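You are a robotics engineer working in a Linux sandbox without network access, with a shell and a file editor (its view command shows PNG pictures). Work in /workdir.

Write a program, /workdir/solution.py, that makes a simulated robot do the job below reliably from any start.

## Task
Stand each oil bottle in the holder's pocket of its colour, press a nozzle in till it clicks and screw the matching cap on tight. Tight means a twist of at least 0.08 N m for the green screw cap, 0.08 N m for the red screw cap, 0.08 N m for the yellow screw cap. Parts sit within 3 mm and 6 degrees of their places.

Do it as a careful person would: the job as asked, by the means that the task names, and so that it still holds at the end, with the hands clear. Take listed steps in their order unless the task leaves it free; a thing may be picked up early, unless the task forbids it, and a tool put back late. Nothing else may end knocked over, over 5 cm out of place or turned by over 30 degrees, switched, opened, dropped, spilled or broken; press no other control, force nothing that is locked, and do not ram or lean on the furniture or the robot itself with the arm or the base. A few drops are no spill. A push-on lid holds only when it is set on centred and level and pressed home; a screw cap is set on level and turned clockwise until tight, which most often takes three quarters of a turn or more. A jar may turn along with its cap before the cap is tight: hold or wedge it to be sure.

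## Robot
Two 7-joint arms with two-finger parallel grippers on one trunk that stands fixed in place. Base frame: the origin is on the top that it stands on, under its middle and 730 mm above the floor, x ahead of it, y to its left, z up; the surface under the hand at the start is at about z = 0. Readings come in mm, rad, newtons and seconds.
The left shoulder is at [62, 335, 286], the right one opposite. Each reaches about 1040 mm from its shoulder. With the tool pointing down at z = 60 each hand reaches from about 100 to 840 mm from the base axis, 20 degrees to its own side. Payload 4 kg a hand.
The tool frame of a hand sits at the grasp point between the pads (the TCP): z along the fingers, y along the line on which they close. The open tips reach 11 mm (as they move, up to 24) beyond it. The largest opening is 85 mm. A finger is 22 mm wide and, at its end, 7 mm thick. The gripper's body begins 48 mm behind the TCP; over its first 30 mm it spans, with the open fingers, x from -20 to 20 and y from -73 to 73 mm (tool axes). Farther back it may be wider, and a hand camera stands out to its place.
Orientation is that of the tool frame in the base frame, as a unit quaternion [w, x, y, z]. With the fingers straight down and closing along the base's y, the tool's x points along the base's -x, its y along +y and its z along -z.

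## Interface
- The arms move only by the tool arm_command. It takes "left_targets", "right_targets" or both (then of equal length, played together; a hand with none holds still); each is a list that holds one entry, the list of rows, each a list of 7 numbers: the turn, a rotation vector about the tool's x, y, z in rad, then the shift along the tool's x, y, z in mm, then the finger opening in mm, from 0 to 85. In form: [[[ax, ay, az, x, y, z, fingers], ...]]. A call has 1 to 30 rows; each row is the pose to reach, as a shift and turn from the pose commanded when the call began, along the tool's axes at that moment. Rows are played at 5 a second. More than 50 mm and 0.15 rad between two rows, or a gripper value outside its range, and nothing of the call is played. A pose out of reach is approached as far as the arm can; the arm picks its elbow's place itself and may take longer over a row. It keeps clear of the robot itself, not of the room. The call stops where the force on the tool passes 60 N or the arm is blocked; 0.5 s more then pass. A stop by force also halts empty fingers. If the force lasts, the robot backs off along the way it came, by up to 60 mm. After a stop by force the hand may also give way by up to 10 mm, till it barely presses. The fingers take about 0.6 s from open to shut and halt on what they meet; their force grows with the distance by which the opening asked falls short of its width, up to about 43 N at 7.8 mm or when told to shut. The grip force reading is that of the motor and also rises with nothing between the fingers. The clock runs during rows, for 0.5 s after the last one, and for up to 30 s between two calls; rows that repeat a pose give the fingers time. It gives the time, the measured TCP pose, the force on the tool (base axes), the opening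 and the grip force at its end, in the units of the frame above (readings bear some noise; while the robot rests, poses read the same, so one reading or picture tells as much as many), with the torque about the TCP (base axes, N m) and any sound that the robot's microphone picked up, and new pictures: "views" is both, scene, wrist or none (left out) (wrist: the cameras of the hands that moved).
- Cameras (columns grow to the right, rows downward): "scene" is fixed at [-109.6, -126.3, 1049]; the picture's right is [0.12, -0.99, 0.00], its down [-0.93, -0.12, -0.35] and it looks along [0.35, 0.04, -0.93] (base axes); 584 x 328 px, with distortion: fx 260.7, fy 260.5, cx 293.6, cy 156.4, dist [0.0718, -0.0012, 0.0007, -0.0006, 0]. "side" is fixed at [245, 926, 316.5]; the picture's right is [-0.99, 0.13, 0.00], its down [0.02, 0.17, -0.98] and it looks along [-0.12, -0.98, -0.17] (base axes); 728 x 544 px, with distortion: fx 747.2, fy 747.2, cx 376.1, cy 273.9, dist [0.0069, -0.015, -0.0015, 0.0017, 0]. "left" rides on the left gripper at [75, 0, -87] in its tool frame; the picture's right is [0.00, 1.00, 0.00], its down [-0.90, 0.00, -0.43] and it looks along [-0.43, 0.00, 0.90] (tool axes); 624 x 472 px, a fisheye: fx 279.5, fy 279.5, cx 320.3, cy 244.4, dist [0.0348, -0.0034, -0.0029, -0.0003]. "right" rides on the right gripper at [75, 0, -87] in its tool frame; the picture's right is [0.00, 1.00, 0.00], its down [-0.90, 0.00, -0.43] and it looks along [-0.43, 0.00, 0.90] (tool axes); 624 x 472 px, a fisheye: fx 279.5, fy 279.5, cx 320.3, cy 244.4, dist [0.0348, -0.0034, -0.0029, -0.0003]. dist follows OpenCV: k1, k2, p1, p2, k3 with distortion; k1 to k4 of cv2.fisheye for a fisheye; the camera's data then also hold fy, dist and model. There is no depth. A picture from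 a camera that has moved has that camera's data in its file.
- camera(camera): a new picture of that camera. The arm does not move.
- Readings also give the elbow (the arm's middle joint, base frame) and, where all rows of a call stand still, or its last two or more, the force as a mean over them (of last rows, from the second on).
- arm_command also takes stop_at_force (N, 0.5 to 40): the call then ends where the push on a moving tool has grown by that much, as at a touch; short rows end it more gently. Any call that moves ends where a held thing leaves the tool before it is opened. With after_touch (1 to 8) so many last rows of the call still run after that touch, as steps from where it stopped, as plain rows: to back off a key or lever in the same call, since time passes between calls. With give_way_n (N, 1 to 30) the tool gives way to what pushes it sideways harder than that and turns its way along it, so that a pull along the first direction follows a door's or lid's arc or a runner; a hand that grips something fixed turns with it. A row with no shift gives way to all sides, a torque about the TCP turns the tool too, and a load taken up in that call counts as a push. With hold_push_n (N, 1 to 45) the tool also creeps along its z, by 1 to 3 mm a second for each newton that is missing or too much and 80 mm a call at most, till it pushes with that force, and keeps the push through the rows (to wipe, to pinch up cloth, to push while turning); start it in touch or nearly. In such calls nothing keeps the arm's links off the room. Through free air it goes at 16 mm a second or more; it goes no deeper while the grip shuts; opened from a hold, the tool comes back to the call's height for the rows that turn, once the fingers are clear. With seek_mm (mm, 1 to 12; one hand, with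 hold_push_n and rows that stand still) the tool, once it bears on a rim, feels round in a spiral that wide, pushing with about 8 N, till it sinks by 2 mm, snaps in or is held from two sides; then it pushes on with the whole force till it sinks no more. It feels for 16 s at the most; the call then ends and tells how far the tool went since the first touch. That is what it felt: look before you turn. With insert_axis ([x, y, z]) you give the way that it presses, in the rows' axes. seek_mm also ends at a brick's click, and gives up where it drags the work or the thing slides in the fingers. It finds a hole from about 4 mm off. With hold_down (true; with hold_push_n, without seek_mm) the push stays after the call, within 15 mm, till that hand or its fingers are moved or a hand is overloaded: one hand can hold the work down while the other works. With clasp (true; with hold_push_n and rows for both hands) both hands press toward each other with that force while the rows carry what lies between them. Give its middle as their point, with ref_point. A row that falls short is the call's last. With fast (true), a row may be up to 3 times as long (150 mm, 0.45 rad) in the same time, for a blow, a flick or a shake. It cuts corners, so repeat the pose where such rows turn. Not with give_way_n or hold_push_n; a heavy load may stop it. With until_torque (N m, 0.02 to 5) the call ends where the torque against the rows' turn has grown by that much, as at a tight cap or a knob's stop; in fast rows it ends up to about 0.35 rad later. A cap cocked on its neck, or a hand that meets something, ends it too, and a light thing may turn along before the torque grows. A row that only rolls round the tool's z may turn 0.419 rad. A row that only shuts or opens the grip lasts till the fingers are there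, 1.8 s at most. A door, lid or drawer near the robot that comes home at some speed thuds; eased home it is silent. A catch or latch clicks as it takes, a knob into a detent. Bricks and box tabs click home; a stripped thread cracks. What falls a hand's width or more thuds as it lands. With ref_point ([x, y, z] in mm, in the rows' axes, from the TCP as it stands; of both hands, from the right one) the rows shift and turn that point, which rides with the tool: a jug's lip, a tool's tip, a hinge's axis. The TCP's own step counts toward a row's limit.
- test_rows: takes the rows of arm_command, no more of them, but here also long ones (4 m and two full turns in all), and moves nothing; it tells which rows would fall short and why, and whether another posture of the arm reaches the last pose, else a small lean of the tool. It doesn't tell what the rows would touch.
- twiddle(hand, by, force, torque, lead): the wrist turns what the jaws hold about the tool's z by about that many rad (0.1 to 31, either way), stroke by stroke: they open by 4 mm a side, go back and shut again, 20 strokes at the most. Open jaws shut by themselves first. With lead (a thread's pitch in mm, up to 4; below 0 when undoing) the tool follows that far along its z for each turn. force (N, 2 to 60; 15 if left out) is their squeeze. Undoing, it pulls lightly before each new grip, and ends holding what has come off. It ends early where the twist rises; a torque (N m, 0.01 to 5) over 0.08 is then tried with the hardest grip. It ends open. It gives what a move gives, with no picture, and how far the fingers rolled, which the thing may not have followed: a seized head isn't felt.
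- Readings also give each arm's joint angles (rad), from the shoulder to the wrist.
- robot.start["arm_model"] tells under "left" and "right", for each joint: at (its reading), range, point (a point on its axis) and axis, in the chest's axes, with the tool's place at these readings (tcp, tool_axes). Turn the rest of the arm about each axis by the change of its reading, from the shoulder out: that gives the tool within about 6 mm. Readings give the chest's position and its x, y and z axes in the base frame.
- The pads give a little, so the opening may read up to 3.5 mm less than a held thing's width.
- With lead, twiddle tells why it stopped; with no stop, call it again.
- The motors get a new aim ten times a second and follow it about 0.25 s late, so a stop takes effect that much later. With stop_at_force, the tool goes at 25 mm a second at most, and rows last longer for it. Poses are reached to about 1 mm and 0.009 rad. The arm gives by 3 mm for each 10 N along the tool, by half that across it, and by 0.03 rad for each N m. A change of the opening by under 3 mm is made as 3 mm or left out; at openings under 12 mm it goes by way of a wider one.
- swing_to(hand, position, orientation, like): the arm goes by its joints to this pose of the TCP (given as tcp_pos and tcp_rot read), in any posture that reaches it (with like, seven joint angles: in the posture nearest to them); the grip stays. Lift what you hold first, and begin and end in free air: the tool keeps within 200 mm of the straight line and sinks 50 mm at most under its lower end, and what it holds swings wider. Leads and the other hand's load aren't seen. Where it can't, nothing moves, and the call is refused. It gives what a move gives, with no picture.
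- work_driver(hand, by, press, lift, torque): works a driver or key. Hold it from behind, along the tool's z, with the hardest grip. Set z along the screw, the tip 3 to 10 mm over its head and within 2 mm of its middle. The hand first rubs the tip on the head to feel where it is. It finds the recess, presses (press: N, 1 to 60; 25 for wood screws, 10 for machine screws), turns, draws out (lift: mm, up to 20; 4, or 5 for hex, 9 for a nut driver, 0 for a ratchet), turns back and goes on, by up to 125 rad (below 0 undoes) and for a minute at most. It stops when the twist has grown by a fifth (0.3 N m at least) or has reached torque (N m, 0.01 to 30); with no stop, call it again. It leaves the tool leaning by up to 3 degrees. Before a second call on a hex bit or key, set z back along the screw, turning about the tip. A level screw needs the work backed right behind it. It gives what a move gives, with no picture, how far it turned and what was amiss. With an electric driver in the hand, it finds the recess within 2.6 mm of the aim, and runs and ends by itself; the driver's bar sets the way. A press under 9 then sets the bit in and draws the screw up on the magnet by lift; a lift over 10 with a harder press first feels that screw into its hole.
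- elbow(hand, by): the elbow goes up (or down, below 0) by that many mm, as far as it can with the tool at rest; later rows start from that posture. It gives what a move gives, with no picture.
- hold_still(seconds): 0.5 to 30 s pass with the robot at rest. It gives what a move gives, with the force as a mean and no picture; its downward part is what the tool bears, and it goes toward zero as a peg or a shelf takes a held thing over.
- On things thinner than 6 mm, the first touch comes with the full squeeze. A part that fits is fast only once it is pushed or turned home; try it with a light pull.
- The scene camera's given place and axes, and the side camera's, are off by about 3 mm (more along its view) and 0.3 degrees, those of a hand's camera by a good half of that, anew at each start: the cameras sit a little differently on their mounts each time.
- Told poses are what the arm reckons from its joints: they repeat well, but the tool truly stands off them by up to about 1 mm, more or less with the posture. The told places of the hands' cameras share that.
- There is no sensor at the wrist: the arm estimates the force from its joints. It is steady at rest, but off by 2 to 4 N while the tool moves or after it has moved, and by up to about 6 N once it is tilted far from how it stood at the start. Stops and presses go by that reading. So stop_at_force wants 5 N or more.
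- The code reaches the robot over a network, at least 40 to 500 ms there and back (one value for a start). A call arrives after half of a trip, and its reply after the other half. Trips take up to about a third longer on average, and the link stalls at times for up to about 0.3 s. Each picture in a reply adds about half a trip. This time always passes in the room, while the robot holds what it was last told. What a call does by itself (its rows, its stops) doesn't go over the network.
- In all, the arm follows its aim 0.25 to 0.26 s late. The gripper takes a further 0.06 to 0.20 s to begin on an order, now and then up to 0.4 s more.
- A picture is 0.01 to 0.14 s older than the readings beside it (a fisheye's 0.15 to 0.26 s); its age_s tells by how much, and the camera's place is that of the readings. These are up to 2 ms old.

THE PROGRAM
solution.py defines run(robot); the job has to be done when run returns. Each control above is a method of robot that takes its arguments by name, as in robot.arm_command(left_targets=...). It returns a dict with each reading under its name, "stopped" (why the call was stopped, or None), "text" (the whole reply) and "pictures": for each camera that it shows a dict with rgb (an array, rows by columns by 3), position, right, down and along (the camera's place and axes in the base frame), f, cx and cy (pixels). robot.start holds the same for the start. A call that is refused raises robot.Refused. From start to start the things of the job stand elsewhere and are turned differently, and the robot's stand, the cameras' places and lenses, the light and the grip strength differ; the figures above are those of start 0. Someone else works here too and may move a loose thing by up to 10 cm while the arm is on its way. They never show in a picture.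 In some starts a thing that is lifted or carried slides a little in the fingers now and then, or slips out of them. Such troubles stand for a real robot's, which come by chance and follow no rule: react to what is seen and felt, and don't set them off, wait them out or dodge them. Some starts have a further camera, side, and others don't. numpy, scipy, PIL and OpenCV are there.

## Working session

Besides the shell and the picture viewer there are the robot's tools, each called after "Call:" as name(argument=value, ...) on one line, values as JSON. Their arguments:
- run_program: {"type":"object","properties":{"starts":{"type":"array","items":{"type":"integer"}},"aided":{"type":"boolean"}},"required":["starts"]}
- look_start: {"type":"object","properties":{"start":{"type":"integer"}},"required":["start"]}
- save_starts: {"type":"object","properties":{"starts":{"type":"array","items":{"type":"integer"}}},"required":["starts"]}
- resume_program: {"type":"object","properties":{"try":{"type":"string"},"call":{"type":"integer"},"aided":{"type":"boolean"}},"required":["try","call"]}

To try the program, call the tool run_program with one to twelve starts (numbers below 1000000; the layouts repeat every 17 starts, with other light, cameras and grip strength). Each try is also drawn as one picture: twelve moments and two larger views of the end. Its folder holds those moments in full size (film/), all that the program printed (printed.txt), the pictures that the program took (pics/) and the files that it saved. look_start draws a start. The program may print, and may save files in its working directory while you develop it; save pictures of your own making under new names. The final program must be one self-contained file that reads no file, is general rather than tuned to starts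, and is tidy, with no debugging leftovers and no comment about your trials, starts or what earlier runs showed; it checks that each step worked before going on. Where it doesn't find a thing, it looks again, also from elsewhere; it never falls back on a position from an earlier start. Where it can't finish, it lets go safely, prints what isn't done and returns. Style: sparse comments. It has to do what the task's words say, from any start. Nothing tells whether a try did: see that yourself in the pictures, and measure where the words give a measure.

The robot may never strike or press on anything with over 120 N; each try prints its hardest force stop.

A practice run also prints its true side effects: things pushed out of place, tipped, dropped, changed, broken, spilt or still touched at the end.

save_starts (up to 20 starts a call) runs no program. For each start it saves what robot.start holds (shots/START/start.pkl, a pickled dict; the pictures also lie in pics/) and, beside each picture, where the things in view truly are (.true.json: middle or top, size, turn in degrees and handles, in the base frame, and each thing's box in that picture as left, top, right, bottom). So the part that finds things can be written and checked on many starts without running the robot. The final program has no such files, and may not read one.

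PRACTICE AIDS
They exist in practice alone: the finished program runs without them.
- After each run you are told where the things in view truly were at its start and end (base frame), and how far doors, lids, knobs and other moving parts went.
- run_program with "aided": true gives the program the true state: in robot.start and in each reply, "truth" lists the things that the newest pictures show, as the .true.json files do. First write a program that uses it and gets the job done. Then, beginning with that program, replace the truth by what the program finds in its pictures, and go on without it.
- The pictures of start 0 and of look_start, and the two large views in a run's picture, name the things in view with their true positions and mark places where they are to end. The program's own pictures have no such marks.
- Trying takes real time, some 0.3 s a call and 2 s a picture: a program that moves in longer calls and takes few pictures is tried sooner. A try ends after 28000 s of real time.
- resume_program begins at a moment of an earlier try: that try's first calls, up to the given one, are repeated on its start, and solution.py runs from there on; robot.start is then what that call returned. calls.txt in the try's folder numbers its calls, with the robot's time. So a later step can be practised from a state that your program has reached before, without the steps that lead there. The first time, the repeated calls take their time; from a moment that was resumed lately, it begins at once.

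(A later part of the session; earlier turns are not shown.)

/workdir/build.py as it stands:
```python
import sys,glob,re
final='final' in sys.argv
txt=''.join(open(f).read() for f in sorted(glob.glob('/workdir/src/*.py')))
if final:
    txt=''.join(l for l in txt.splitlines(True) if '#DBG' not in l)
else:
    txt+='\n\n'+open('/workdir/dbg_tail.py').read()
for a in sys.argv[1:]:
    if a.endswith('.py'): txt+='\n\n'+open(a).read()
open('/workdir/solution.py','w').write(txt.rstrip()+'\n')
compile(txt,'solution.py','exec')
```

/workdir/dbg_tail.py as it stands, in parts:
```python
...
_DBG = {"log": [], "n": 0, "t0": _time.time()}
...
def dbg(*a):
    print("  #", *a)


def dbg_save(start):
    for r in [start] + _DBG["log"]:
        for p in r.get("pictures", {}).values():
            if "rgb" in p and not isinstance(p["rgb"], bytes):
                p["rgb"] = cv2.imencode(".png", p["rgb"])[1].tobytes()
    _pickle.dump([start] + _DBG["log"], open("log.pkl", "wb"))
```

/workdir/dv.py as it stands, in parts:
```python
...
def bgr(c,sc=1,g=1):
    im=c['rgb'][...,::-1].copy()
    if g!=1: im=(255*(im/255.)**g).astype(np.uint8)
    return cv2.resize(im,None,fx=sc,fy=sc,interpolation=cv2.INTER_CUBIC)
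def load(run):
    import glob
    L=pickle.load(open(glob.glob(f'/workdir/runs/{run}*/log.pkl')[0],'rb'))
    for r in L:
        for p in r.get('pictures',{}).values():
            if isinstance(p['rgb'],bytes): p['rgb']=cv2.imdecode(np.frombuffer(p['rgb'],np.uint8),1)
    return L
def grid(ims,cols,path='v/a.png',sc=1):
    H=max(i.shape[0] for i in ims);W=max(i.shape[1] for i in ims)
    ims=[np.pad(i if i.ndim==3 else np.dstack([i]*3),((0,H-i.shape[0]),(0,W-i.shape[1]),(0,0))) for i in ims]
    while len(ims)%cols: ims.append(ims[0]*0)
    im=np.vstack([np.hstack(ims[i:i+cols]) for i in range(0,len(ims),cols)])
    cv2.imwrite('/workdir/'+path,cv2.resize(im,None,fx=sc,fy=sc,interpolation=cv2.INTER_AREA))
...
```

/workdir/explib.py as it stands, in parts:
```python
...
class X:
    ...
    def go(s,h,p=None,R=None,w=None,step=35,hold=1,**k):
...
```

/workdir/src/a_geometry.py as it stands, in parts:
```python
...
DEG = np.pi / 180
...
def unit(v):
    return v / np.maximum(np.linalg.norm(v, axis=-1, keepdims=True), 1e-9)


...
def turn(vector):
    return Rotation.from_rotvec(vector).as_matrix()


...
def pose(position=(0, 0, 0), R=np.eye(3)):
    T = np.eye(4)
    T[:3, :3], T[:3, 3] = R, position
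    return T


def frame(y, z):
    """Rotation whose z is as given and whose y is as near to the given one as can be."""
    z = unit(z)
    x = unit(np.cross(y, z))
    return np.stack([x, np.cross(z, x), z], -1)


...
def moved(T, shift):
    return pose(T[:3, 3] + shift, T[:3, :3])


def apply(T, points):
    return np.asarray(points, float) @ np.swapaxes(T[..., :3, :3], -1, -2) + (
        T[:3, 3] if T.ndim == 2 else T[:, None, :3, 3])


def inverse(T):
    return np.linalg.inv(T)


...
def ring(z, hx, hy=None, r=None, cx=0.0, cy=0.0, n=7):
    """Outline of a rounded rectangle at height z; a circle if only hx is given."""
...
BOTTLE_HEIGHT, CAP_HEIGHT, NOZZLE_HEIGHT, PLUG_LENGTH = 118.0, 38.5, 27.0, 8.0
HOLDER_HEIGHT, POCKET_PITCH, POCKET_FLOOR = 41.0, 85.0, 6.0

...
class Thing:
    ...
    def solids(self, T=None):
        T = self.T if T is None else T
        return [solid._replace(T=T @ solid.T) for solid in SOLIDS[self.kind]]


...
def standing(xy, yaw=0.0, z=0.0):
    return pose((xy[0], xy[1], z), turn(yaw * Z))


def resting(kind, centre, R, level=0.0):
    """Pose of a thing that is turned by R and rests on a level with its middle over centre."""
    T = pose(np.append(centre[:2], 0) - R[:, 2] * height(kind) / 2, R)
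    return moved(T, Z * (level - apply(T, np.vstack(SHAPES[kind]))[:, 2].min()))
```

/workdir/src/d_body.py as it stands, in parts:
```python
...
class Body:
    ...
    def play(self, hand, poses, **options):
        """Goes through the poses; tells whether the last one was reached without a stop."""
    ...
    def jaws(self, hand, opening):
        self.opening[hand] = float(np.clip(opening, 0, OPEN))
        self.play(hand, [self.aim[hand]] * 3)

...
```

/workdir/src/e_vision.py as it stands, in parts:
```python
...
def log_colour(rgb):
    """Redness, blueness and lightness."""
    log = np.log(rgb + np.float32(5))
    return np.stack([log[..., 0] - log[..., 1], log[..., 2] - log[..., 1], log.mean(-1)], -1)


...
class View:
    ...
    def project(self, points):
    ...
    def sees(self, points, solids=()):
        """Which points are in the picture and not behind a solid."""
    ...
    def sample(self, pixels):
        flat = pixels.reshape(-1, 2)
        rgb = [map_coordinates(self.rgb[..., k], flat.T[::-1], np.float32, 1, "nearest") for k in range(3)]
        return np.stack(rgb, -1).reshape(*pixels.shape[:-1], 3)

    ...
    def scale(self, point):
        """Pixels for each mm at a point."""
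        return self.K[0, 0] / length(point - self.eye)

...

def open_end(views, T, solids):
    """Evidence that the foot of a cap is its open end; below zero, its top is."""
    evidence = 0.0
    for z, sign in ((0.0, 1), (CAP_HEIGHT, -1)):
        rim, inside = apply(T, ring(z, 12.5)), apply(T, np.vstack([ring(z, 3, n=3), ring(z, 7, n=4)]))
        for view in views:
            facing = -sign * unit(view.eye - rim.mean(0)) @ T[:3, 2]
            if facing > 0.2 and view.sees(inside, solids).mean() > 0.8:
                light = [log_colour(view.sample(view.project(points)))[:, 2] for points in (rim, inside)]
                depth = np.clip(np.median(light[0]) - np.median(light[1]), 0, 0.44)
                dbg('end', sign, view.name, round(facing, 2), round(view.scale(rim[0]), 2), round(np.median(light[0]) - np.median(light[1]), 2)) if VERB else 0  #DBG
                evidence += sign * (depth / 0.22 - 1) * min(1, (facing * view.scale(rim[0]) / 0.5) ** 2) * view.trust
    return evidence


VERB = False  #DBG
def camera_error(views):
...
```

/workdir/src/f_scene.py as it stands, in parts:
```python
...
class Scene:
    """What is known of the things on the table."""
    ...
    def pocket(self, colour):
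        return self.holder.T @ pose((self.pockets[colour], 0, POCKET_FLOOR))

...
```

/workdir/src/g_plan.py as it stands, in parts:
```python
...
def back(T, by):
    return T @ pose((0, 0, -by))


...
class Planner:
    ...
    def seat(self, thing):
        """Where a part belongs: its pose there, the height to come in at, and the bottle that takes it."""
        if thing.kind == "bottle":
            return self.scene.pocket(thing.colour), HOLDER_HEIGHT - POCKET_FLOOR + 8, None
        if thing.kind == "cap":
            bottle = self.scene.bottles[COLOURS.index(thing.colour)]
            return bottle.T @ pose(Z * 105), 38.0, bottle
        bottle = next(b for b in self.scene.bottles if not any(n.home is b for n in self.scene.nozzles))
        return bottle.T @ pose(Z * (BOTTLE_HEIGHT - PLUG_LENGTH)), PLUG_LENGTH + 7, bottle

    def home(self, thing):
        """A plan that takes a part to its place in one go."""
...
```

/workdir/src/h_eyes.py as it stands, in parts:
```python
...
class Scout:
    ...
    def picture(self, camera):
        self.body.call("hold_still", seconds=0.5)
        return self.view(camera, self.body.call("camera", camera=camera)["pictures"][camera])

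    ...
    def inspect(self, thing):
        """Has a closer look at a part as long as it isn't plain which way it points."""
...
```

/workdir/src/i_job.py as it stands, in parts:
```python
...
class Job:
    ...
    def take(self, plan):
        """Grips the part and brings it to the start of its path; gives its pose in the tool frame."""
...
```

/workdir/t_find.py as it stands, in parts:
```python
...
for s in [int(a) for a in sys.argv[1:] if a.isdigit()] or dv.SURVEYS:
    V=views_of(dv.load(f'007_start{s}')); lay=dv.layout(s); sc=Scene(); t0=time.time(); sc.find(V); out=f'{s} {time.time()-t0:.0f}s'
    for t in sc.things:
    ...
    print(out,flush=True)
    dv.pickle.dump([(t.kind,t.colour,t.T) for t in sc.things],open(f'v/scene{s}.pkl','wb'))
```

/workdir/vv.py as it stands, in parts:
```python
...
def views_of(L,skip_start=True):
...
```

```bash
cd /workdir; cut -c1-175 runs/010_start6/printed.txt | sed 's/ q \[.*//' ; grep -o "heard.*" runs/010_start6/printed.txt; tail -1 runs/010_start6/printed.txt
```

```text
1 go left [276.9 285.3 212.5]  -> [277.2, 285.2, 212.4] dR [0. 0. 0.] F [2.7, 3.8, -2.0] T [-0.5, 0.09, -0.02] w 30.4 0.0
2 go left [260 215 205]  -> [261.3, 214.7, 205.3] dR [0.3 0.  0.1] F [-0.3, 2.15, -2.55] T [-0.24, -0.09, -0.04] w 0.0 35.3
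4 go left [260 215 174]  -> [260.3, 215.3, 173.8] dR [ 0.3  0.  -0. ] F [0.1, 1.06, -2.91] T [-0.21, 0.08, 0.11] w 0.0 35.1
6 go left [260.  215.  171.5]  -> [260.6, 215.2, 171.8] dR [ 0.3  0.  -0. ] F [-0.5, 1.62, -3.1] T [-0.2, 0.06, -0.09] w 0.0 35.3
7 go left [260. 215. 170.]  -> [260.7, 215.0, 170.3] dR [0.3 0.  0.1] F [-1.01, 1.41, -2.62] T [-0.08, -0.02, -0.04] w 0.0 35.2
8 go left [260.  215.  168.5]  -> [261.2, 214.7, 170.1] dR [0.3 0.  0. ] F [-1.86, 1.96, 4.08] T [0.0, -0.04, -0.08] w 0.0 38.6
9 go left [260. 215. 167.]  -> [261.0, 214.5, 170.0] dR [0.1 0.1 0. ] F [-1.76, 1.05, 7.76] T [0.16, 0.01, -0.09] w 0.0 38.6
10 go left [260.  215.  165.5]  -> [261.8, 215.3, 169.6] dR [ 0.1 -0.1  0. ] F [-2.33, -0.1, 10.43] T [0.09, -0.21, -0.17] w 0.0 39.1
12 go left [260 215 205]  -> [260.4, 214.7, 204.9] dR [0.3 0.  0.1] F [0.44, 1.29, -3.52] T [-0.23, 0.04, 0.07] w 0.0 35.6
[{'name': 'white nozzle', 'centre': [173.0, -73.0, 9.0], 'size': [18.0, 18.0, 27.0], 'yaw': 151.0, 'tilt': 90, 'foot_top_z': [-3.0, 21.0]}, {'name': 'white nozzle', 'centre': 
heard': 'snap'}
[{'name': 'white nozzle', 'centre': [173.0, -73.0, 9.0], 'size': [18.0, 18.0, 27.0], 'yaw': 151.0, 'tilt': 90, 'foot_top_z': [-3.0, 21.0]}, {'name': 'white nozzle', 'centre': [75.0, -101.0, 9.0], 'size': [18.0, 18.0, 27.0], 'yaw': -57.0, 'tilt': 90, 'foot_top_z': [0.0, 18.0]}, {'name': 'white nozzle', 'centre': [260.0, 215.0, 133.0], 'size': [18.0, 18.0, 27.0], 'yaw': 75.0, 'tilt': 3, 'foot_top_z': [119.0, 147.0]}, {'name': 'nozzle stand', 'centre': [305.0, -135.0, 7.0], 'size': [130.0, 40.0, 14.0], 'yaw': -90.0, 'tilt': 0, 'foot_top_z': [0.0, 14.0]}]
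```

```bash
cd /workdir; grep "#" runs/008_start6/printed.txt | head -30; tail -2 runs/010_start6/calls.txt; cat t_plan.py | head -40
```

```text
  # found white leaflet [553.2 106.9 132.5] [0. 0. 1.] 0.93 0.7
  # found wood carton [ 349.8 -447.1  100. ] [0. 0. 1.] 0.79 1.2
  # found green bottle [172.9 358.1  59. ] [0. 0. 1.] 0.61 1.0
  # found red bottle [351.4 428.3  59. ] [0. 0. 1.] 0.79 1.2
  # found yellow bottle [345.4 309.4  59. ] [0. 0. 1.] 0.84 1.0
  # found white holder [259.5 130.6  20.5] [0. 0. 1.] 0.87 1.0
  # found wood stand [ 305.1 -135.3    7. ] [0. 0. 1.] 0.88 1.1
  # found green cap [136.5 129.   14.1] [0.96 0.28 0.  ] 0.92 1.2
  # found red cap [376.9  18.8  14.1] [ 0.03 -1.    0.  ] 0.91 1.1
  # found yellow cap [406.  109.6  14.1] [0.69 0.72 0.  ] 0.94 1.1
  # found white nozzle [251.  -72.8   9. ] [ 0.52 -0.85  0.  ] 0.92 1.2
  # found white nozzle [172.1 -73.1   9. ] [-0.49 -0.87  0.  ] 0.92 1.2
  # found white nozzle [  73.7 -101.3    9. ] [-0.85 -0.53  0.  ] 0.9 1.4
  # labels [[0.0, 0.0, 1.0], [0.0, 0.9, 0.0], [1.0, 0.0, 0.0]]
  # close green bottle 0.8 1.0 [ 0.7 -0.6  0. ] [ 0.6 -1.   0. ]
  # width 28.1 28.0
  # close red bottle 0.83 1.0 [-0.1  0.2  0. ] [-0.3  0.1  0. ]
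  # width 28.1 28.0
  # doubt white nozzle 0.35 1.0 0.9
  # found white nozzle [-33.9 -44.5   9. ] [0.41 0.91 0.  ] 0.45 0.8
  # close white nozzle 0.47 1.0 [0.  0.3 0. ] [0.5 0.5 0. ]
  # width 17.9 18.0
  # close white nozzle 0.89 1.0 [0.4 0.  0. ] [ 1.4 -0.2  0. ]
  # width 17.9 18.0
  # close green cap 0.9 1.0 [ 0.  -0.2  0. ] [ 0.4 -0.5  0. ]
  # width 28.1 28.0
149 268.2 s arm_command
150 268.3 s camera
exec(open('/workdir/vv.py').read())
import os
def scene_of(s,rng):
    sc=Scene(); lay=dv.layout(s); f=next((f'v/scene{k}.pkl' for k in dv.SURVEYS if k%17==s),None)
    seen=dv.pickle.load(open(f,'rb')) if f else []
    for k,c,p,y in lay:
        t=next(t for t in sc.things if t.kind==k and t.colour==c and t.T is None)
        if k in('cap','nozzle'):
            a=y*DEG+rng.integers(4)*np.pi/2
            for kk,cc,T in seen:
                if T is not None and kk==k and length(T[:2,3]-p[:2])<25 and abs(T[2,2])<.5: a=np.arctan2(T[1,2],T[0,2])+(rng.integers(2)*np.pi if k=='cap' else 0)
            t.T=resting(k,p,frame(Z,heading(a)))
        else: t.T=standing(p,y*DEG)
    sc.pockets=dict(green=-85,red=0,yellow=85); return sc
def simulate(sc,b):
    P=Planner(b,sc); out=''; t0=time.time()
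    for group in (sc.bottles,sc.nozzles,sc.caps):
        for _ in range(8):
            todo=[t for t in group if not t.home]
            if not todo: break
            plan=next(filter(None,map(P.home,todo)),None); st=''
            if plan: plan.thing.home=plan.target or True
            else:
                plan=next(filter(None,(P.aside(t,P.home) for t in todo)),None); st='*'
            if not plan:
                out+=' FAIL '+str([(str(t),t.centre.round().tolist(),t.axis.round(1).tolist(),len(P.picks(t,False))) for t in todo]); break
            k=plan.pick; e=plan.goal@inverse(k.grip.T)@k.grip.tool
            out+=f" {st}{plan.thing.kind[0]}{k.hand[0].upper()}{np.arccos(-k.grip.tool[2,2].clip(-1,1))/DEG:.0f}/{np.arccos(-e[2,2].clip(-1,1))/DEG:.0f}"
            plan.thing.T=plan.goal; P.last_hand=k.hand
    return f'{time.time()-t0:.0f}s'+out
if __name__=='__main__':
  for s in map(int,sys.argv[1:]):
    b=Body(FakeRobot(dv.pickle.load(open(f'shots/{s%17}/start.pkl','rb'))))
    print(s,simulate(scene_of(s%17,np.random.default_rng(s)),b),flush=True)
```

```bash
cd /workdir; sed -i 's/POCKET_FLOOR = 41.0, 85.0, 6.0/POCKET_FLOOR = 41.0, 85.0, 8.0/' src/a_geometry.py
sed -i 's/return bottle.T @ pose(Z \* 105), 38.0, bottle/return bottle.T @ pose(Z * 105), 42.0, bottle/' src/g_plan.py
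cat > exp3.py <<'E'
def run(robot):
    import sys,traceback
    job=Job(robot); b,sc,sct,P=job.body,job.scene,job.scout,job.planner
    def say(): print('TEXT',[l for l in b.reading['text'].splitlines() if not l.startswith(('left_','right_','chest','t:','truth'))][:6])
    try:
        for t,(x,y,a) in zip(sc.fixtures,[(555,110,-87),(350,-450,-83),(259.7,130.3,-90),(305,-135,-90)]): t.T=standing((x,y),a*DEG)
        sc.pockets=dict(green=-85,red=0,yellow=85)
        for t in sc.bottles[:2]: t.T=sc.pocket(t.colour); t.home=True
        sc.bottles[2].T=standing((346,310),70*DEG)
        for t,(p,a) in zip(sc.caps+sc.nozzles[1:],[((137,129),(.96,.28)),((377,19),(.03,-1)),((406,110),(.69,.72)),((173,-73),(-.49,-.87)),((75,-101),(-.85,-.53))]):
            t.T=resting(t.kind,np.array(p,float),frame(Z,np.array([*a,0.])))
        n=sc.nozzles[0]; n.T=sc.bottles[0].T@pose(111*Z); n.home=sc.bottles[0]
        b.jaws('left',OPEN); sct.picture('left'); sct.picture('right')
        t=sc.caps[0]; sct.inspect(t); print(t.axis,t.evidence)
        plan=P.home(t); h=plan.pick.hand
        held=job.take(plan); sct.picture(h)
        b.play(h,plan.path); sct.picture(h)
        end=plan.goal@inverse(held); print('end',end[:3,3],held.round(2).tolist())
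        b.go(h,moved(end,-6*Z),step=4,stop_at_force=6); say(); sct.picture(h)
        print([t for t in b.reading['truth'] if 'green' in t['name'] or 'amla' in t['name']])
    except Exception: traceback.print_exc(file=sys.stdout)
    finally:
        dbg_save(dict(robot.start)); print('real',_time.time()-_DBG['t0'])
E
python3 build.py exp3.py
```

```text
(no output)
```

Call:
resume_program(try="010_start6", call=150, aided=true)

```text
start 6: the program ran to its end; ended at 354 s after 49 calls; force stops 0; side effects: ho amla cap is still touched; picture: runs/011_start6/film.png
truly, at the start (base frame, mm): amla oil bottle middle [174.0, 358.0, 59.0], turned -47.0 degrees; hibiscus oil bottle middle [352.0, 428.0, 59.0], turned -27.0 degrees; sesame oil bottle middle [346.0, 310.0, 59.0], turned 70.0 degrees; white nozzle middle [173.0, -73.0, 9.0], turned 151.0 degrees; green screw cap middle [137.0, 129.0, 14.0], turned -162.0 degrees; white nozzle middle [75.0, -101.0, 9.0], turned -57.0 degrees; red screw cap middle [377.0, 19.0, 14.0], turned 91.0 degrees; white nozzle middle [251.0, -72.0, 9.0], turned 121.0 degrees; yellow screw cap middle [406.0, 110.0, 14.0], turned -133.0 degrees; leaflet middle [555.0, 110.0, 133.0], turned -87.0 degrees; nozzle stand middle [305.0, -135.0, 7.0], turned -90.0 degrees
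truly, at the end (base frame, mm): amla oil bottle middle [260.0, 215.0, 67.0], turned -90.0 degrees; hibiscus oil bottle middle [259.0, 131.0, 67.0], turned -90.0 degrees; sesame oil bottle middle [346.0, 310.0, 59.0], turned 70.0 degrees; white nozzle middle [173.0, -73.0, 9.0], turned 151.0 degrees; green screw cap middle [260.0, 216.0, 166.0], turned -45.0 degrees; white nozzle middle [75.0, -101.0, 9.0], turned -57.0 degrees; red screw cap middle [377.0, 19.0, 14.0], turned 91.0 degrees; white nozzle middle [260.0, 216.0, 132.0], turned 76.0 degrees; yellow screw cap middle [406.0, 110.0, 14.0], turned -133.0 degrees; leaflet middle [555.0, 110.0, 133.0], turned -87.0 degrees; nozzle stand middle [305.0, -135.0, 7.0], turned -90.0 degrees
1  
  .[15] t297.7 swing_to right  p[294.4, -530.1, 406.4] tilt0 F[0.2, -0.7, -1.5] w85.1/0.0 dq 0.13  
  .[16] t300.1 swing_to left  p[324.3, 466.1, 293.3] tilt0 F[1.3, 1.7, -2.3] w84.7/0.1 dq 0.37  
  .[17] t303.1 swing_to left  p[300.3, 390.2, 195.6] tilt0 F[2.2, 1.8, -2.4] w84.7/0.2 dq 0.01  
  .[20] t308.0 swing_to left  p[440.1, 109.3, 195.0] tilt0 F[0.5, -0.3, -3.1] w84.7/0.1 dq 0.01  
[-0.95335998 -0.30183565  0.        ] 0.911117909167869
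  .[23] t313.1 swing_to left  p[446.7, 365.3, 307.9] tilt0 F[0.3, 1.9, -2.6] w84.7/0.0 dq 0.01  
  .[24] t315.4 swing_to left  p[294.6, 529.9, 406.0] tilt0 F[1.1, 0.6, -3.5] w84.7/0.0 dq 0.16  
  .[25] t319.8 swing_to right  p[423.6, -340.0, 342.9] tilt10 F[-0.8, -0.2, -2.4] w85.1/0.1 dq 0.01  
  .[26] t324.3 swing_to right  p[378.2, -65.8, 278.1] tilt17 F[0.8, -0.4, -0.8] w85.1/0.0 dq 0.06  
  .[27] t328.7 swing_to right  p[110.0, 120.7, 209.0] tilt20 F[1.6, -0.2, -1.9] w85.1/0.0 dq 0.01  
  .[30] t333.5 arm_command right  p[110.4, 121.2, 79.6] tilt20 F[-0.7, 2.0, -1.2] w46.0/0.2  
  # close green cap 0.85 1.0 [ 0.1 -0.2  0. ] [ 0.6 -0.4  0. ]
  .[33] t336.0 arm_command right  p[110.3, 120.9, 80.0] tilt20 F[0.5, 1.0, -1.6] w46.0/0.0  
  .[34] t338.8 arm_command right {'stop_at_force': 8} p[129.0, 126.6, 28.5] tilt20 F[2.9, -1.1, -1.0] w46.0/0.2  
  .[37] t341.4 arm_command right  p[128.9, 126.5, 28.8] tilt20 F[3.0, -1.1, -0.7] w28.1/48.8  
  # width 28.1 28.0
  .[40] t344.2 arm_command right  p[110.2, 120.9, 80.8] tilt20 F[2.1, 1.0, -3.1] w28.1/48.5  
  .[43] t349.6 arm_command right  p[270.4, 205.2, 182.7] tilt70 F[2.0, -1.3, 1.7] w28.1/48.8  
end [269.72244219 205.27755781 140.471843  ] [[-0.34, 0.0, -0.94, 20.97], [0.0, 1.0, 0.0, 0.0], [0.94, 0.0, -0.34, 22.72], [0.0, 0.0, 0.0, 1.0]]
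  .[46] t352.4 arm_command right {'stop_at_force': 6} p[269.9, 205.5, 174.2] tilt70 F[1.8, 0.1, -0.1] w28.1/49.2 stopped in row 5 (right hand): the force on the tool changed by as muc 
TEXT ["right joints allow a turn about the tool's z of: [2.269, -5.411]", "stopped in row 5 (right hand): the force on the tool changed by as much as was asked; the commanded pose now lies on the row's line, as far along as the tool got"]
[{'name': 'amla oil bottle', 'centre': [260.0, 215.0, 67.0], 'size': [46.0, 28.0, 118.0], 'yaw': -90.0, 'tilt': 0, 'foot_top_z': [8.0, 126.0]}, {'name': 'green screw cap', 'centre': [260.0, 216.0, 166.0], 'size': [28.0, 28.0, 39.0], 'yaw': -45.0, 'tilt': 180, 'foot_top_z': [146.0, 185.0]}]
real 142.14253759384155
```

```bash
cd /workdir; cat > t_end.py <<'E'
exec(open('/workdir/vv.py').read())
L=dv.load('011_start6'); vs=views_of(L); VERB=True
T=resting('cap',np.array([137,129.]),frame(Z,np.array([.96,.28,0])))
ims=[]
for v in vs[:9]:
    if v.sees(T[None,:3,3])[0]:
        print(v.name,v.eye.round(),open_end([v],T,[]))
        c=v.project(apply(T,Z*19)).astype(int); r=int(30*v.scale(T[:3,3]))
        im=dv.bgr({'rgb':v.rgb},g=.8)[max(c[1]-r,0):c[1]+r,max(c[0]-r,0):c[0]+r]; ims.append(cv2.resize(im,(360,360),interpolation=cv2.INTER_CUBIC))
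for v in vs[-4:]:
    ims.append(cv2.resize(dv.bgr({'rgb':v.rgb},g=.7)[200:380,230:410],(360,360),interpolation=cv2.INTER_CUBIC))
dv.grid(ims,4)
E
python3 t_end.py
```

```text
  # end -1 left 0.29 0.97 0.24
left [240. 143. 291.] -0.0318152644369841
  # end -1 right 0.64 0.81 0.18
right [370. 184. 281.] 0.1619327
  # end -1 left 0.63 0.73 0.24
left [352. 337. 282.] -0.09629999233794344
  # end -1 left 0.61 0.69 0.23
left [439.  35. 282.] -0.01612551347718337
right [148. 133. 315.] 0.0
right [148. 133. 186.] 0.0
right [166. 139. 135.] 0.0
right [166. 139. 135.] 0.0
```

View /workdir/v/a.png

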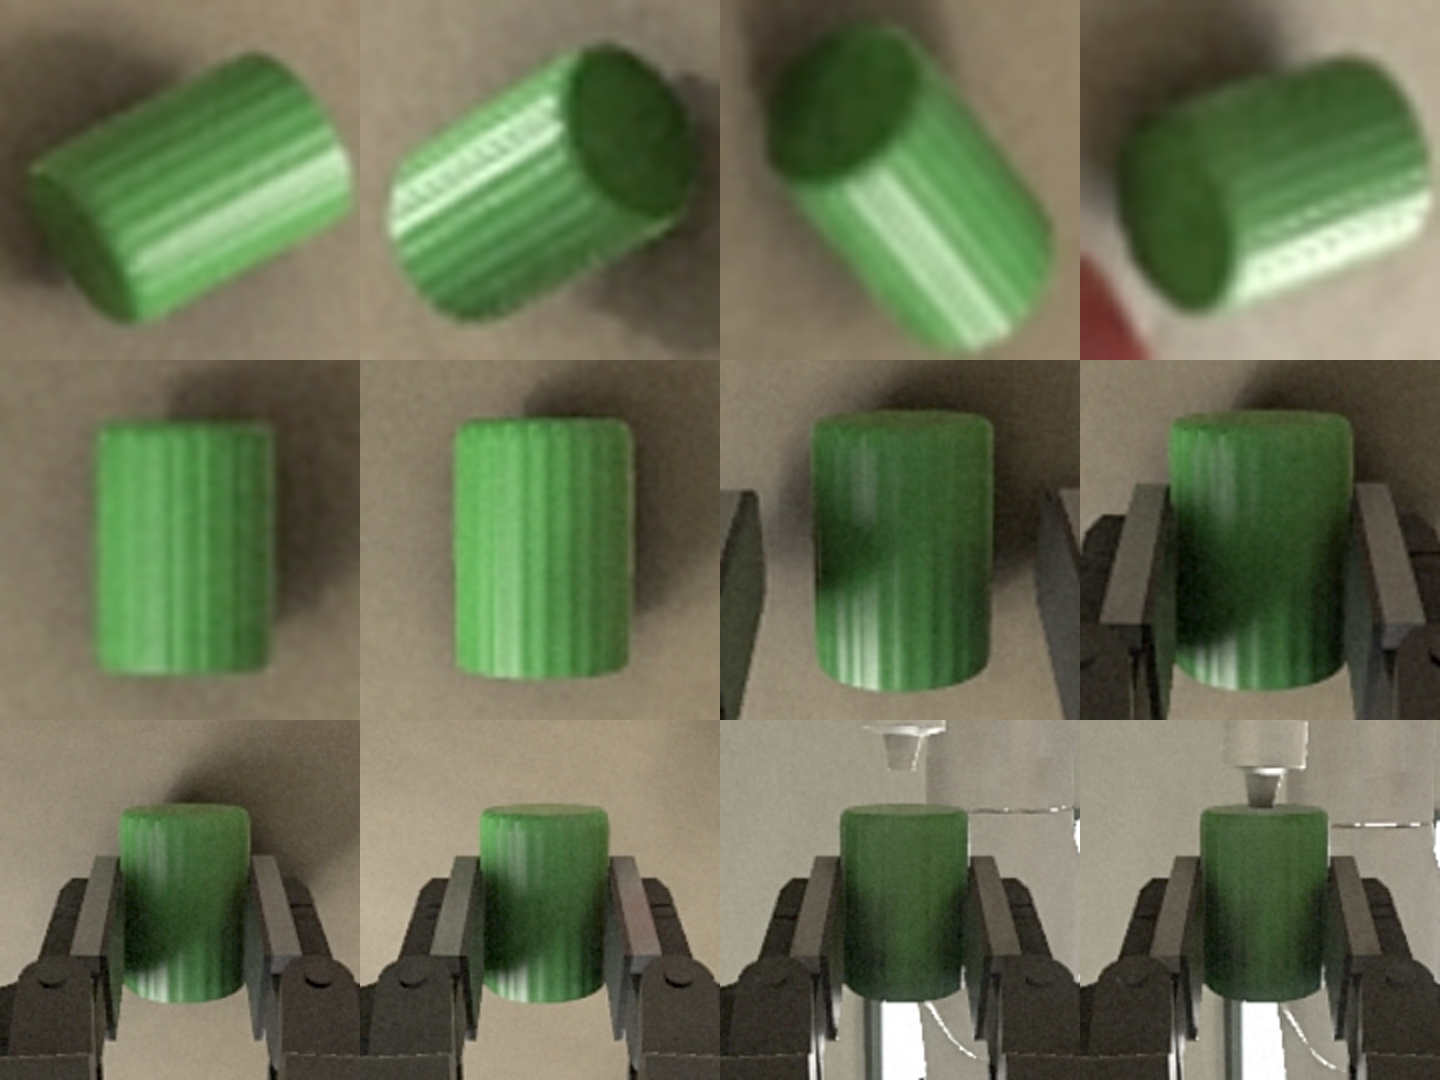

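```bash
cd /workdir; cat t_find.py | head -30; ls v; cat > t_end2.py <<'E'
exec(open('/workdir/vv.py').read())
import pickle
rows=[]; data=[]
g=np.linspace(-18,18,48); G=np.stack(np.meshgrid(g,g),-1)
for s in dv.SURVEYS:
    L=dv.load(f'007_start{s}'); vs=[v for v in views_of(L) if v.name in HANDS]
    seen=pickle.load(open(f'v/scene{s}.pkl','rb')); sc=Scene()
    for (k,c,T),t in zip(seen,sc.things): t.T=T
    for t in sc.caps:
        if t.T is None: continue
        T=pose(t.T[:3,3],frame(Z,t.axis))
        for z,sg in ((0,1),(CAP_HEIGHT,-1)):
            P=apply(T,np.dstack([G[...,0],-G[...,1],np.full(G.shape[:2],z)]).reshape(-1,3)); c=P.mean(0); best=[]
            for v in vs:
                f=-sg*unit(v.eye-c)@T[:3,2]
                if f>0.25 and v.sees(apply(T,ring(z,8)),sc.solids(t)).all(): best.append((f*v.scale(c),f,v))
            best.sort(key=lambda b:-b[0])
            for w,f,v in best[:1]:
                Tf=sc.fit([v],t,T,3).T
                P=apply(Tf,np.dstack([G[...,0],-G[...,1],np.full(G.shape[:2],z)]).reshape(-1,3))
                im=v.sample(v.project(P)).reshape(48,48,3); data.append((s,t.colour,z,w,f,im))
pickle.dump(data,open('v/ends.pkl','wb'))
ims=[]
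for s,c,z,w,f,im in data:
    im=cv2.resize((255*(im[...,::-1]/255)**.7).astype(np.uint8),(144,144),interpolation=cv2.INTER_CUBIC)
    cv2.putText(im,f'{len(ims)}:{s}{c[0]}{int(z>0)} {w:.2f}',(2,12),0,.42,(255,255,255),1); ims.append(im)
dv.grid(ims,10)
E
python3 t_end2.py
```

```text
exec(open('/workdir/vv.py').read())
VERB='v' in sys.argv
for s in [int(a) for a in sys.argv[1:] if a.isdigit()] or dv.SURVEYS:
    V=views_of(dv.load(f'007_start{s}')); lay=dv.layout(s); sc=Scene(); t0=time.time(); sc.find(V); out=f'{s} {time.time()-t0:.0f}s'
    for t in sc.things:
        if t.T is None: out+=f' [{t} MISSING]'; continue
        d,y=min(((t.centre[:2]-p[:2],y) for k,c,p,y in lay if k==t.kind and c==t.colour),key=lambda a:length(a[0]))
        ax=t.T[:,0] if t.upright else t.T[:,2]
        out+=f' {t.kind[0]}:{length(d):.1f}/{wrap(4*(np.arctan2(ax[1],ax[0])-y*DEG))/4/DEG:.0f}/{t.fit.score*100:.0f}'+(f'/e{t.evidence:.1f}' if t.kind=='cap' else '')+('U' if t.upright and t.kind in('cap','nozzle') else '')
    print(out,flush=True)
    dv.pickle.dump([(t.kind,t.colour,t.T) for t in sc.things],open(f'v/scene{s}.pkl','wb'))
a.png
b.png
c.png
cal.pkl
scene17.pkl
scene18.pkl
scene19.pkl
scene20.pkl
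scene22.pkl
scene24.pkl
scene25.pkl
scene28.pkl
scene29.pkl
scene30.pkl
scene31.pkl
```

View /workdir/v/a.png

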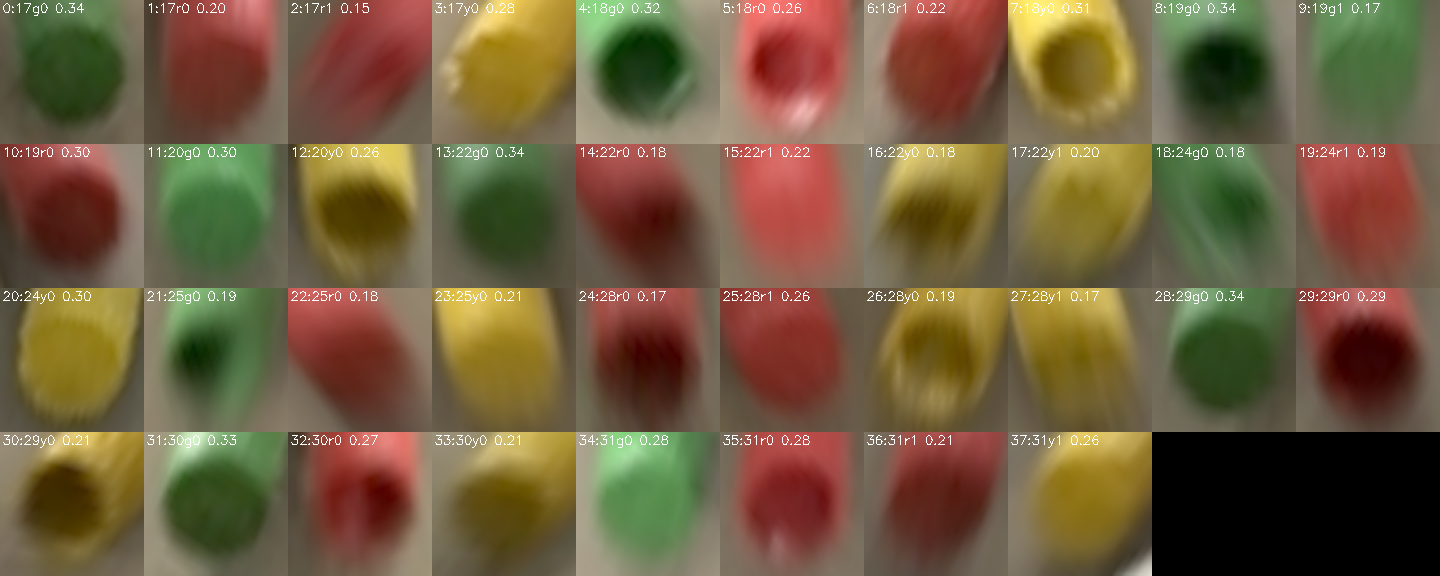

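```bash
cd /workdir; cat > t_end3.py <<'E'
import pickle,numpy as np
D=pickle.load(open('v/ends.pkl','rb')); op={4,5,7,8,12,14,16,18,21,24,26,29,30,32,35}
g=np.linspace(-18,18,48); X,Y=np.meshgrid(g,g); r=np.hypot(X,Y); out=[]
for i,(s,c,z,w,f,im) in enumerate(D):
    lg=np.log(im+5); mn=lg.min(-1); l=lg.mean(-1); sat=lg.max(-1)-mn
    ins=r<9; p=np.percentile
    side=(np.abs(X)<8)&(Y<-15)
    lowrim=(r>11.5)&(r<13)&(Y>-6)
    out.append((i in op,i,c,round(w,2),round(f,2),*np.round([p(l[ins],90)-p(l[ins],10),p(mn[ins],90)-p(mn[ins],10),p(sat[ins],90),p(sat[ins],90)-np.median(sat[side]),np.median(mn[lowrim])-p(mn[ins],10),np.median(mn[side])-p(mn[ins],10),p(mn[r<11],90)-p(mn[r<11],5)],2).tolist()))
for o in sorted(out): print(*o,sep='\t')
E
python3 t_end3.py
```

```text
False	0	green	0.34	0.76	0.25999999046325684	0.36000001430511475	1.190000057220459	0.6200000047683716	0.41999998688697815	1.4800000190734863	0.49000000953674316
False	1	red	0.2	0.36	0.10000000149011612	0.10999999940395355	1.4700000286102295	0.33000001311302185	0.3199999928474426	0.8899999856948853	0.30000001192092896
False	2	red	0.15	0.27	0.3700000047683716	0.5299999713897705	1.5	0.36000001430511475	0.5400000214576721	0.6600000262260437	0.5899999737739563
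False	3	yellow	0.28	0.65	0.1899999976158142	0.4300000071525574	2.369999885559082	1.2200000286102295	0.8500000238418579	1.7999999523162842	0.7599999904632568
False	6	red	0.22	0.38	0.23999999463558197	0.30000001192092896	1.7699999809265137	0.6800000071525574	0.6200000047683716	1.309999942779541	0.41999998688697815
False	9	green	0.17	0.3	0.07999999821186066	0.11999999731779099	0.8199999928474426	0.20999999344348907	0.25999999046325684	0.6100000143051147	0.1899999976158142
False	10	red	0.3	0.6	0.25999999046325684	0.30000001192092896	1.7699999809265137	1.0299999713897705	0.7900000214576721	2.130000114440918	0.5199999809265137
False	11	green	0.3	0.5	0.1599999964237213	0.18000000715255737	0.8799999952316284	0.17000000178813934	0.17000000178813934	0.75	0.4099999964237213
False	13	green	0.34	0.66	0.2199999988079071	0.3100000023841858	1.1399999856948853	0.5600000023841858	0.6700000166893005	1.4700000286102295	0.6399999856948853
False	15	red	0.22	0.35	0.15000000596046448	0.20000000298023224	1.309999942779541	0.20000000298023224	0.1899999976158142	0.38999998569488525	0.25999999046325684
False	17	yellow	0.2	0.34	0.2199999988079071	0.6200000047683716	1.909999966621399	0.7400000095367432	0.6800000071525574	1.2599999904632568	0.800000011920929
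False	19	red	0.19	0.29	0.1899999976158142	0.2800000011920929	1.559999942779541	0.36000001430511475	0.4399999976158142	0.6700000166893005	0.3700000047683716
False	20	yellow	0.3	0.53	0.12999999523162842	0.2800000011920929	2.0999999046325684	0.6399999856948853	0.7799999713897705	0.8700000047683716	0.5
False	22	red	0.18	0.35	0.3700000047683716	0.5	1.659999966621399	0.699999988079071	0.6299999952316284	1.5199999809265137	0.7699999809265137
False	23	yellow	0.21	0.33	0.2199999988079071	0.38999998569488525	2.0399999618530273	0.550000011920929	0.6299999952316284	0.949999988079071	0.5899999737739563
False	25	red	0.26	0.45	0.15000000596046448	0.18000000715255737	1.5700000524520874	0.28999999165534973	0.3100000023841858	0.6200000047683716	0.28999999165534973
False	27	yellow	0.17	0.26	0.3400000035762787	0.8500000238418579	2.2799999713897705	1.059999942779541	1.090000033378601	1.7599999904632568	1.1399999856948853
False	28	green	0.34	0.66	0.11999999731779099	0.1599999964237213	1.1200000047683716	0.49000000953674316	0.49000000953674316	1.440000057220459	0.3100000023841858
False	31	green	0.33	0.62	0.20999999344348907	0.33000001311302185	1.2300000190734863	0.7599999904632568	0.6200000047683716	2.009999990463257	0.44999998807907104
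False	33	yellow	0.21	0.48	0.550000011920929	1.0700000524520874	2.549999952316284	1.7200000286102295	1.399999976158142	2.630000114440918	1.7200000286102295
False	34	green	0.28	0.48	0.09000000357627869	0.11999999731779099	0.800000011920929	0.18000000715255737	0.23000000417232513	0.6700000166893005	0.25
False	36	red	0.21	0.34	0.28999999165534973	0.4300000071525574	1.6399999856948853	0.5600000023841858	0.8399999737739563	1.3899999856948853	0.6200000047683716
False	37	yellow	0.26	0.57	0.20000000298023224	0.5899999737739563	2.2899999618530273	1.2300000190734863	0.8500000238418579	1.7799999713897705	0.8700000047683716
True	4	green	0.32	0.81	1.2799999713897705	1.6699999570846558	1.7000000476837158	1.1399999856948853	2.2100000381469727	2.8399999141693115	2.140000104904175
True	5	red	0.26	0.41	1.0299999713897705	1.409999966621399	1.9199999570846558	0.8100000023841858	1.5099999904632568	1.600000023841858	1.8600000143051147
True	7	yellow	0.31	0.56	0.8299999833106995	1.590000033378601	2.6500000953674316	1.4299999475479126	2.319999933242798	2.609999895095825	2.009999990463257
True	8	green	0.34	0.71	0.8600000143051147	0.9399999976158142	1.3200000524520874	0.8600000143051147	1.8700000047683716	2.8499999046325684	1.5
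True	12	yellow	0.26	0.41	0.5199999809265137	0.7200000286102295	2.430000066757202	1.2400000095367432	1.7599999904632568	2.5799999237060547	1.5
True	14	red	0.18	0.33	0.9599999785423279	1.2799999713897705	1.909999966621399	0.8799999952316284	1.1699999570846558	2.0399999618530273	1.5299999713897705
True	16	yellow	0.18	0.28	0.8600000143051147	1.409999966621399	2.4800000190734863	1.5099999904632568	1.8799999952316284	2.75	1.8300000429153442
True	18	green	0.18	0.3	0.8700000047683716	1.1399999856948853	1.1399999856948853	0.5799999833106995	1.0399999618530273	1.3899999856948853	1.2100000381469727
True	21	green	0.19	0.3	1.559999942779541	1.9199999570846558	1.4299999475479126	0.800000011920929	1.940000057220459	2.450000047683716	2.0799999237060547
True	24	red	0.17	0.26	0.7799999713897705	0.9599999785423279	2.0899999141693115	1.0700000524520874	1.4600000381469727	2.359999895095825	1.3600000143051147
True	26	yellow	0.19	0.3	0.8999999761581421	1.850000023841858	2.680000066757202	1.25	1.8799999952316284	2.0299999713897705	2.049999952316284
True	29	red	0.29	0.49	0.44999998807907104	0.41999998688697815	2.009999990463257	1.0800000429153442	1.440000057220459	2.5899999141693115	0.9900000095367432
True	30	yellow	0.21	0.49	0.6600000262260437	0.75	2.319999933242798	1.3700000047683716	1.659999966621399	2.7200000286102295	1.4500000476837158
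True	32	red	0.27	0.43	1.100000023841858	1.5299999713897705	2.3399999141693115	1.2899999618530273	1.7599999904632568	2.440000057220459	1.75
True	35	red	0.28	0.45	0.3400000035762787	0.47999998927116394	1.75	0.5199999809265137	0.9399999976158142	1.1100000143051147	0.7400000095367432
```

```bash
cd /workdir; python3 - <<'E'
import re
s=open('src/e_vision.py').read()
a=s.index('def open_end'); b=s.index('VERB = False')
s=s[:a]+'''def open_end(views, T, solids):
    """Evidence that the foot of a cap is its open end: a closed end is evenly lit, an open one is not."""
    evidence = 0.0
    for z, sign in ((0.0, 1), (CAP_HEIGHT, -1)):
        disc = apply(T, np.vstack([ring(z, r, n=n) for r, n in ((2, 2), (4.5, 4), (7, 6), (9, 7))]))
        for view in views:
            facing = -sign * unit(view.eye - disc.mean(0)) @ T[:3, 2]
            if facing > 0.25 and view.sees(disc, solids).all():
                spread = np.ptp(np.percentile(log_colour(view.sample(view.project(disc)))[:, 2], (8, 92)))
                plain = min(1, facing * view.scale(disc[0]) / 0.45) ** 2 * view.trust
                dbg('end', sign, round(facing, 2), round(view.scale(disc[0]), 2), round(spread, 2)) if VERB else 0  #DBG
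                evidence += sign * np.clip((spread - 0.42) / 0.25, -0.8, 1.3) * plain
    return evidence


'''+s[b:]
open('src/e_vision.py','w').write(s)
s=open('exp3.py').read()
s=s.replace("t=sc.caps[0]; sct.inspect(t);","t=sc.caps[0]; t.evidence=5;")
s=s.replace("        print([t for t in b.reading['truth']","        tr()\n        b.jaws(h,40); sct.picture(h); tr(); t.T=plan.goal; t.home=True; sc.held=None\n        b.go(h,back(b.aim[h],55)); sct.picture(h); tr()\n        T=b.aim[h]; R=turn(unit(np.cross(T[:3,2],-Z))*np.arccos(-T[2,2]))@T[:3,:3]\n        b.go(h,moved(T,20*Z),pose((260,215.3,210),R)); sct.picture(h); tr()\n        #")
s=s.replace("    try:\n","    def tr(): print([t for t in b.reading['truth'] if 'green' in t['name'] or 'amla' in t['name']])\n    try:\n",1)
open('exp3.py','w').write(s)
E
python3 build.py exp3.py; python3 t_end.py
```

```text
  # end -1 0.29 0.97 0.23
left [240. 143. 291.] 0.2975287445321558
  # end -1 0.64 0.81 0.34
right [370. 184. 281.] 0.3370298004150387
  # end -1 0.63 0.72 0.45
left [352. 337. 282.] -0.12347656250000028
  # end -1 0.61 0.7 0.31
left [439.  35. 282.] 0.3915003222511949
right [148. 133. 315.] 0.0
right [148. 133. 186.] 0.0
right [166. 139. 135.] 0.0
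right [166. 139. 135.] 0.0
```

Call:
resume_program(try="010_start6", call=150, aided=true)

```text
start 6: the program ran to its end; ended at 289 s after 12 calls; force stops 0; side effects: none; picture: runs/012_start6/film.png
truly, at the start (base frame, mm): amla oil bottle middle [174.0, 358.0, 59.0], turned -47.0 degrees; hibiscus oil bottle middle [352.0, 428.0, 59.0], turned -27.0 degrees; sesame oil bottle middle [346.0, 310.0, 59.0], turned 70.0 degrees; white nozzle middle [173.0, -73.0, 9.0], turned 151.0 degrees; green screw cap middle [137.0, 129.0, 14.0], turned -162.0 degrees; white nozzle middle [75.0, -101.0, 9.0], turned -57.0 degrees; red screw cap middle [377.0, 19.0, 14.0], turned 91.0 degrees; white nozzle middle [251.0, -72.0, 9.0], turned 121.0 degrees; yellow screw cap middle [406.0, 110.0, 14.0], turned -133.0 degrees; leaflet middle [555.0, 110.0, 133.0], turned -87.0 degrees; nozzle stand middle [305.0, -135.0, 7.0], turned -90.0 degrees
truly, at the end (base frame, mm): amla oil bottle middle [260.0, 215.0, 67.0], turned -90.0 degrees; hibiscus oil bottle middle [259.0, 131.0, 67.0], turned -90.0 degrees; sesame oil bottle middle [346.0, 310.0, 59.0], turned 70.0 degrees; white nozzle middle [173.0, -73.0, 9.0], turned 151.0 degrees; green screw cap middle [137.0, 129.0, 14.0], turned -162.0 degrees; white nozzle middle [75.0, -101.0, 9.0], turned -57.0 degrees; red screw cap middle [377.0, 19.0, 14.0], turned 91.0 degrees; white nozzle middle [260.0, 215.0, 133.0], turned 75.0 degrees; yellow screw cap middle [406.0, 110.0, 14.0], turned -133.0 degrees; nozzle stand middle [305.0, -135.0, 7.0], turned -90.0 degrees; leaflet middle [555.0, 110.0, 133.0], turned -87.0 degrees
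  .[1] t270.3 arm_command left  p[260.4, 214.6, 204.8] tilt0 F[0.7, 1.4, -4.1] w84.7/0.1  
[0.96 0.28 0.  ] 5
  .[6] t277.1 swing_to left  p[326.6, 305.4, 261.2] tilt1 F[-0.4, 0.7, -1.7] w84.7/0.1 dq 0.01  
  .[7] t279.7 swing_to left  p[340.4, 421.5, 329.5] tilt1 F[0.6, -0.1, -0.8] w84.7/0.1 dq 0.17  
  .[8] t282.7 swing_to left  p[294.5, 530.6, 405.8] tilt0 F[0.6, -0.7, -4.9] w84.7/0.0 dq 0.61  
  .[9] t285.5 swing_to right  p[435.0, -205.8, 280.9] tilt14 F[-0.8, 0.2, -3.1] w39.9/0.0 dq 0.01  
  .[10] t288.2 swing_to right  p[150.2, 133.5, 208.1] tilt10 F[0.1, 1.0, 1.1] w39.9/0.0 dq 0.02  
  # doubt green cap 0.88 1.0 10.3
  # found green cap [129.  122.5  14.1] [0.96 0.29 0.  ] 0.88 1.0
  # doubt white nozzle 0.82 1.0 10.2
  # found white nozzle [164.2 -78.1   9. ] [-0.47 -0.88  0.  ] 0.82 1.0
  # doubt white nozzle 0.75 1.0 10.0
  # found white nozzle [  66.6 -106.5    9. ] [-0.84 -0.54  0.  ] 0.75 1.0
Traceback (most recent call last):
  File "solution.py", line 1527, in run
    held=job.take(plan); sct.picture(h)
  File "solution.py", line 1453, in take
    tool = corrected()
  File "solution.py", line 1448, in corrected
    raise Trouble(f"the {thing} is not where it was")
<run_path>.Trouble: the green cap is not where it was
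real 23.6601984500885
```

```bash
cd /workdir; sed -i "s/b.jaws('left',OPEN); sct/b.jaws('left',OPEN); b.jaws('right',OPEN); sct/" exp3.py; python3 build.py exp3.py
```

```text
(no output)
```

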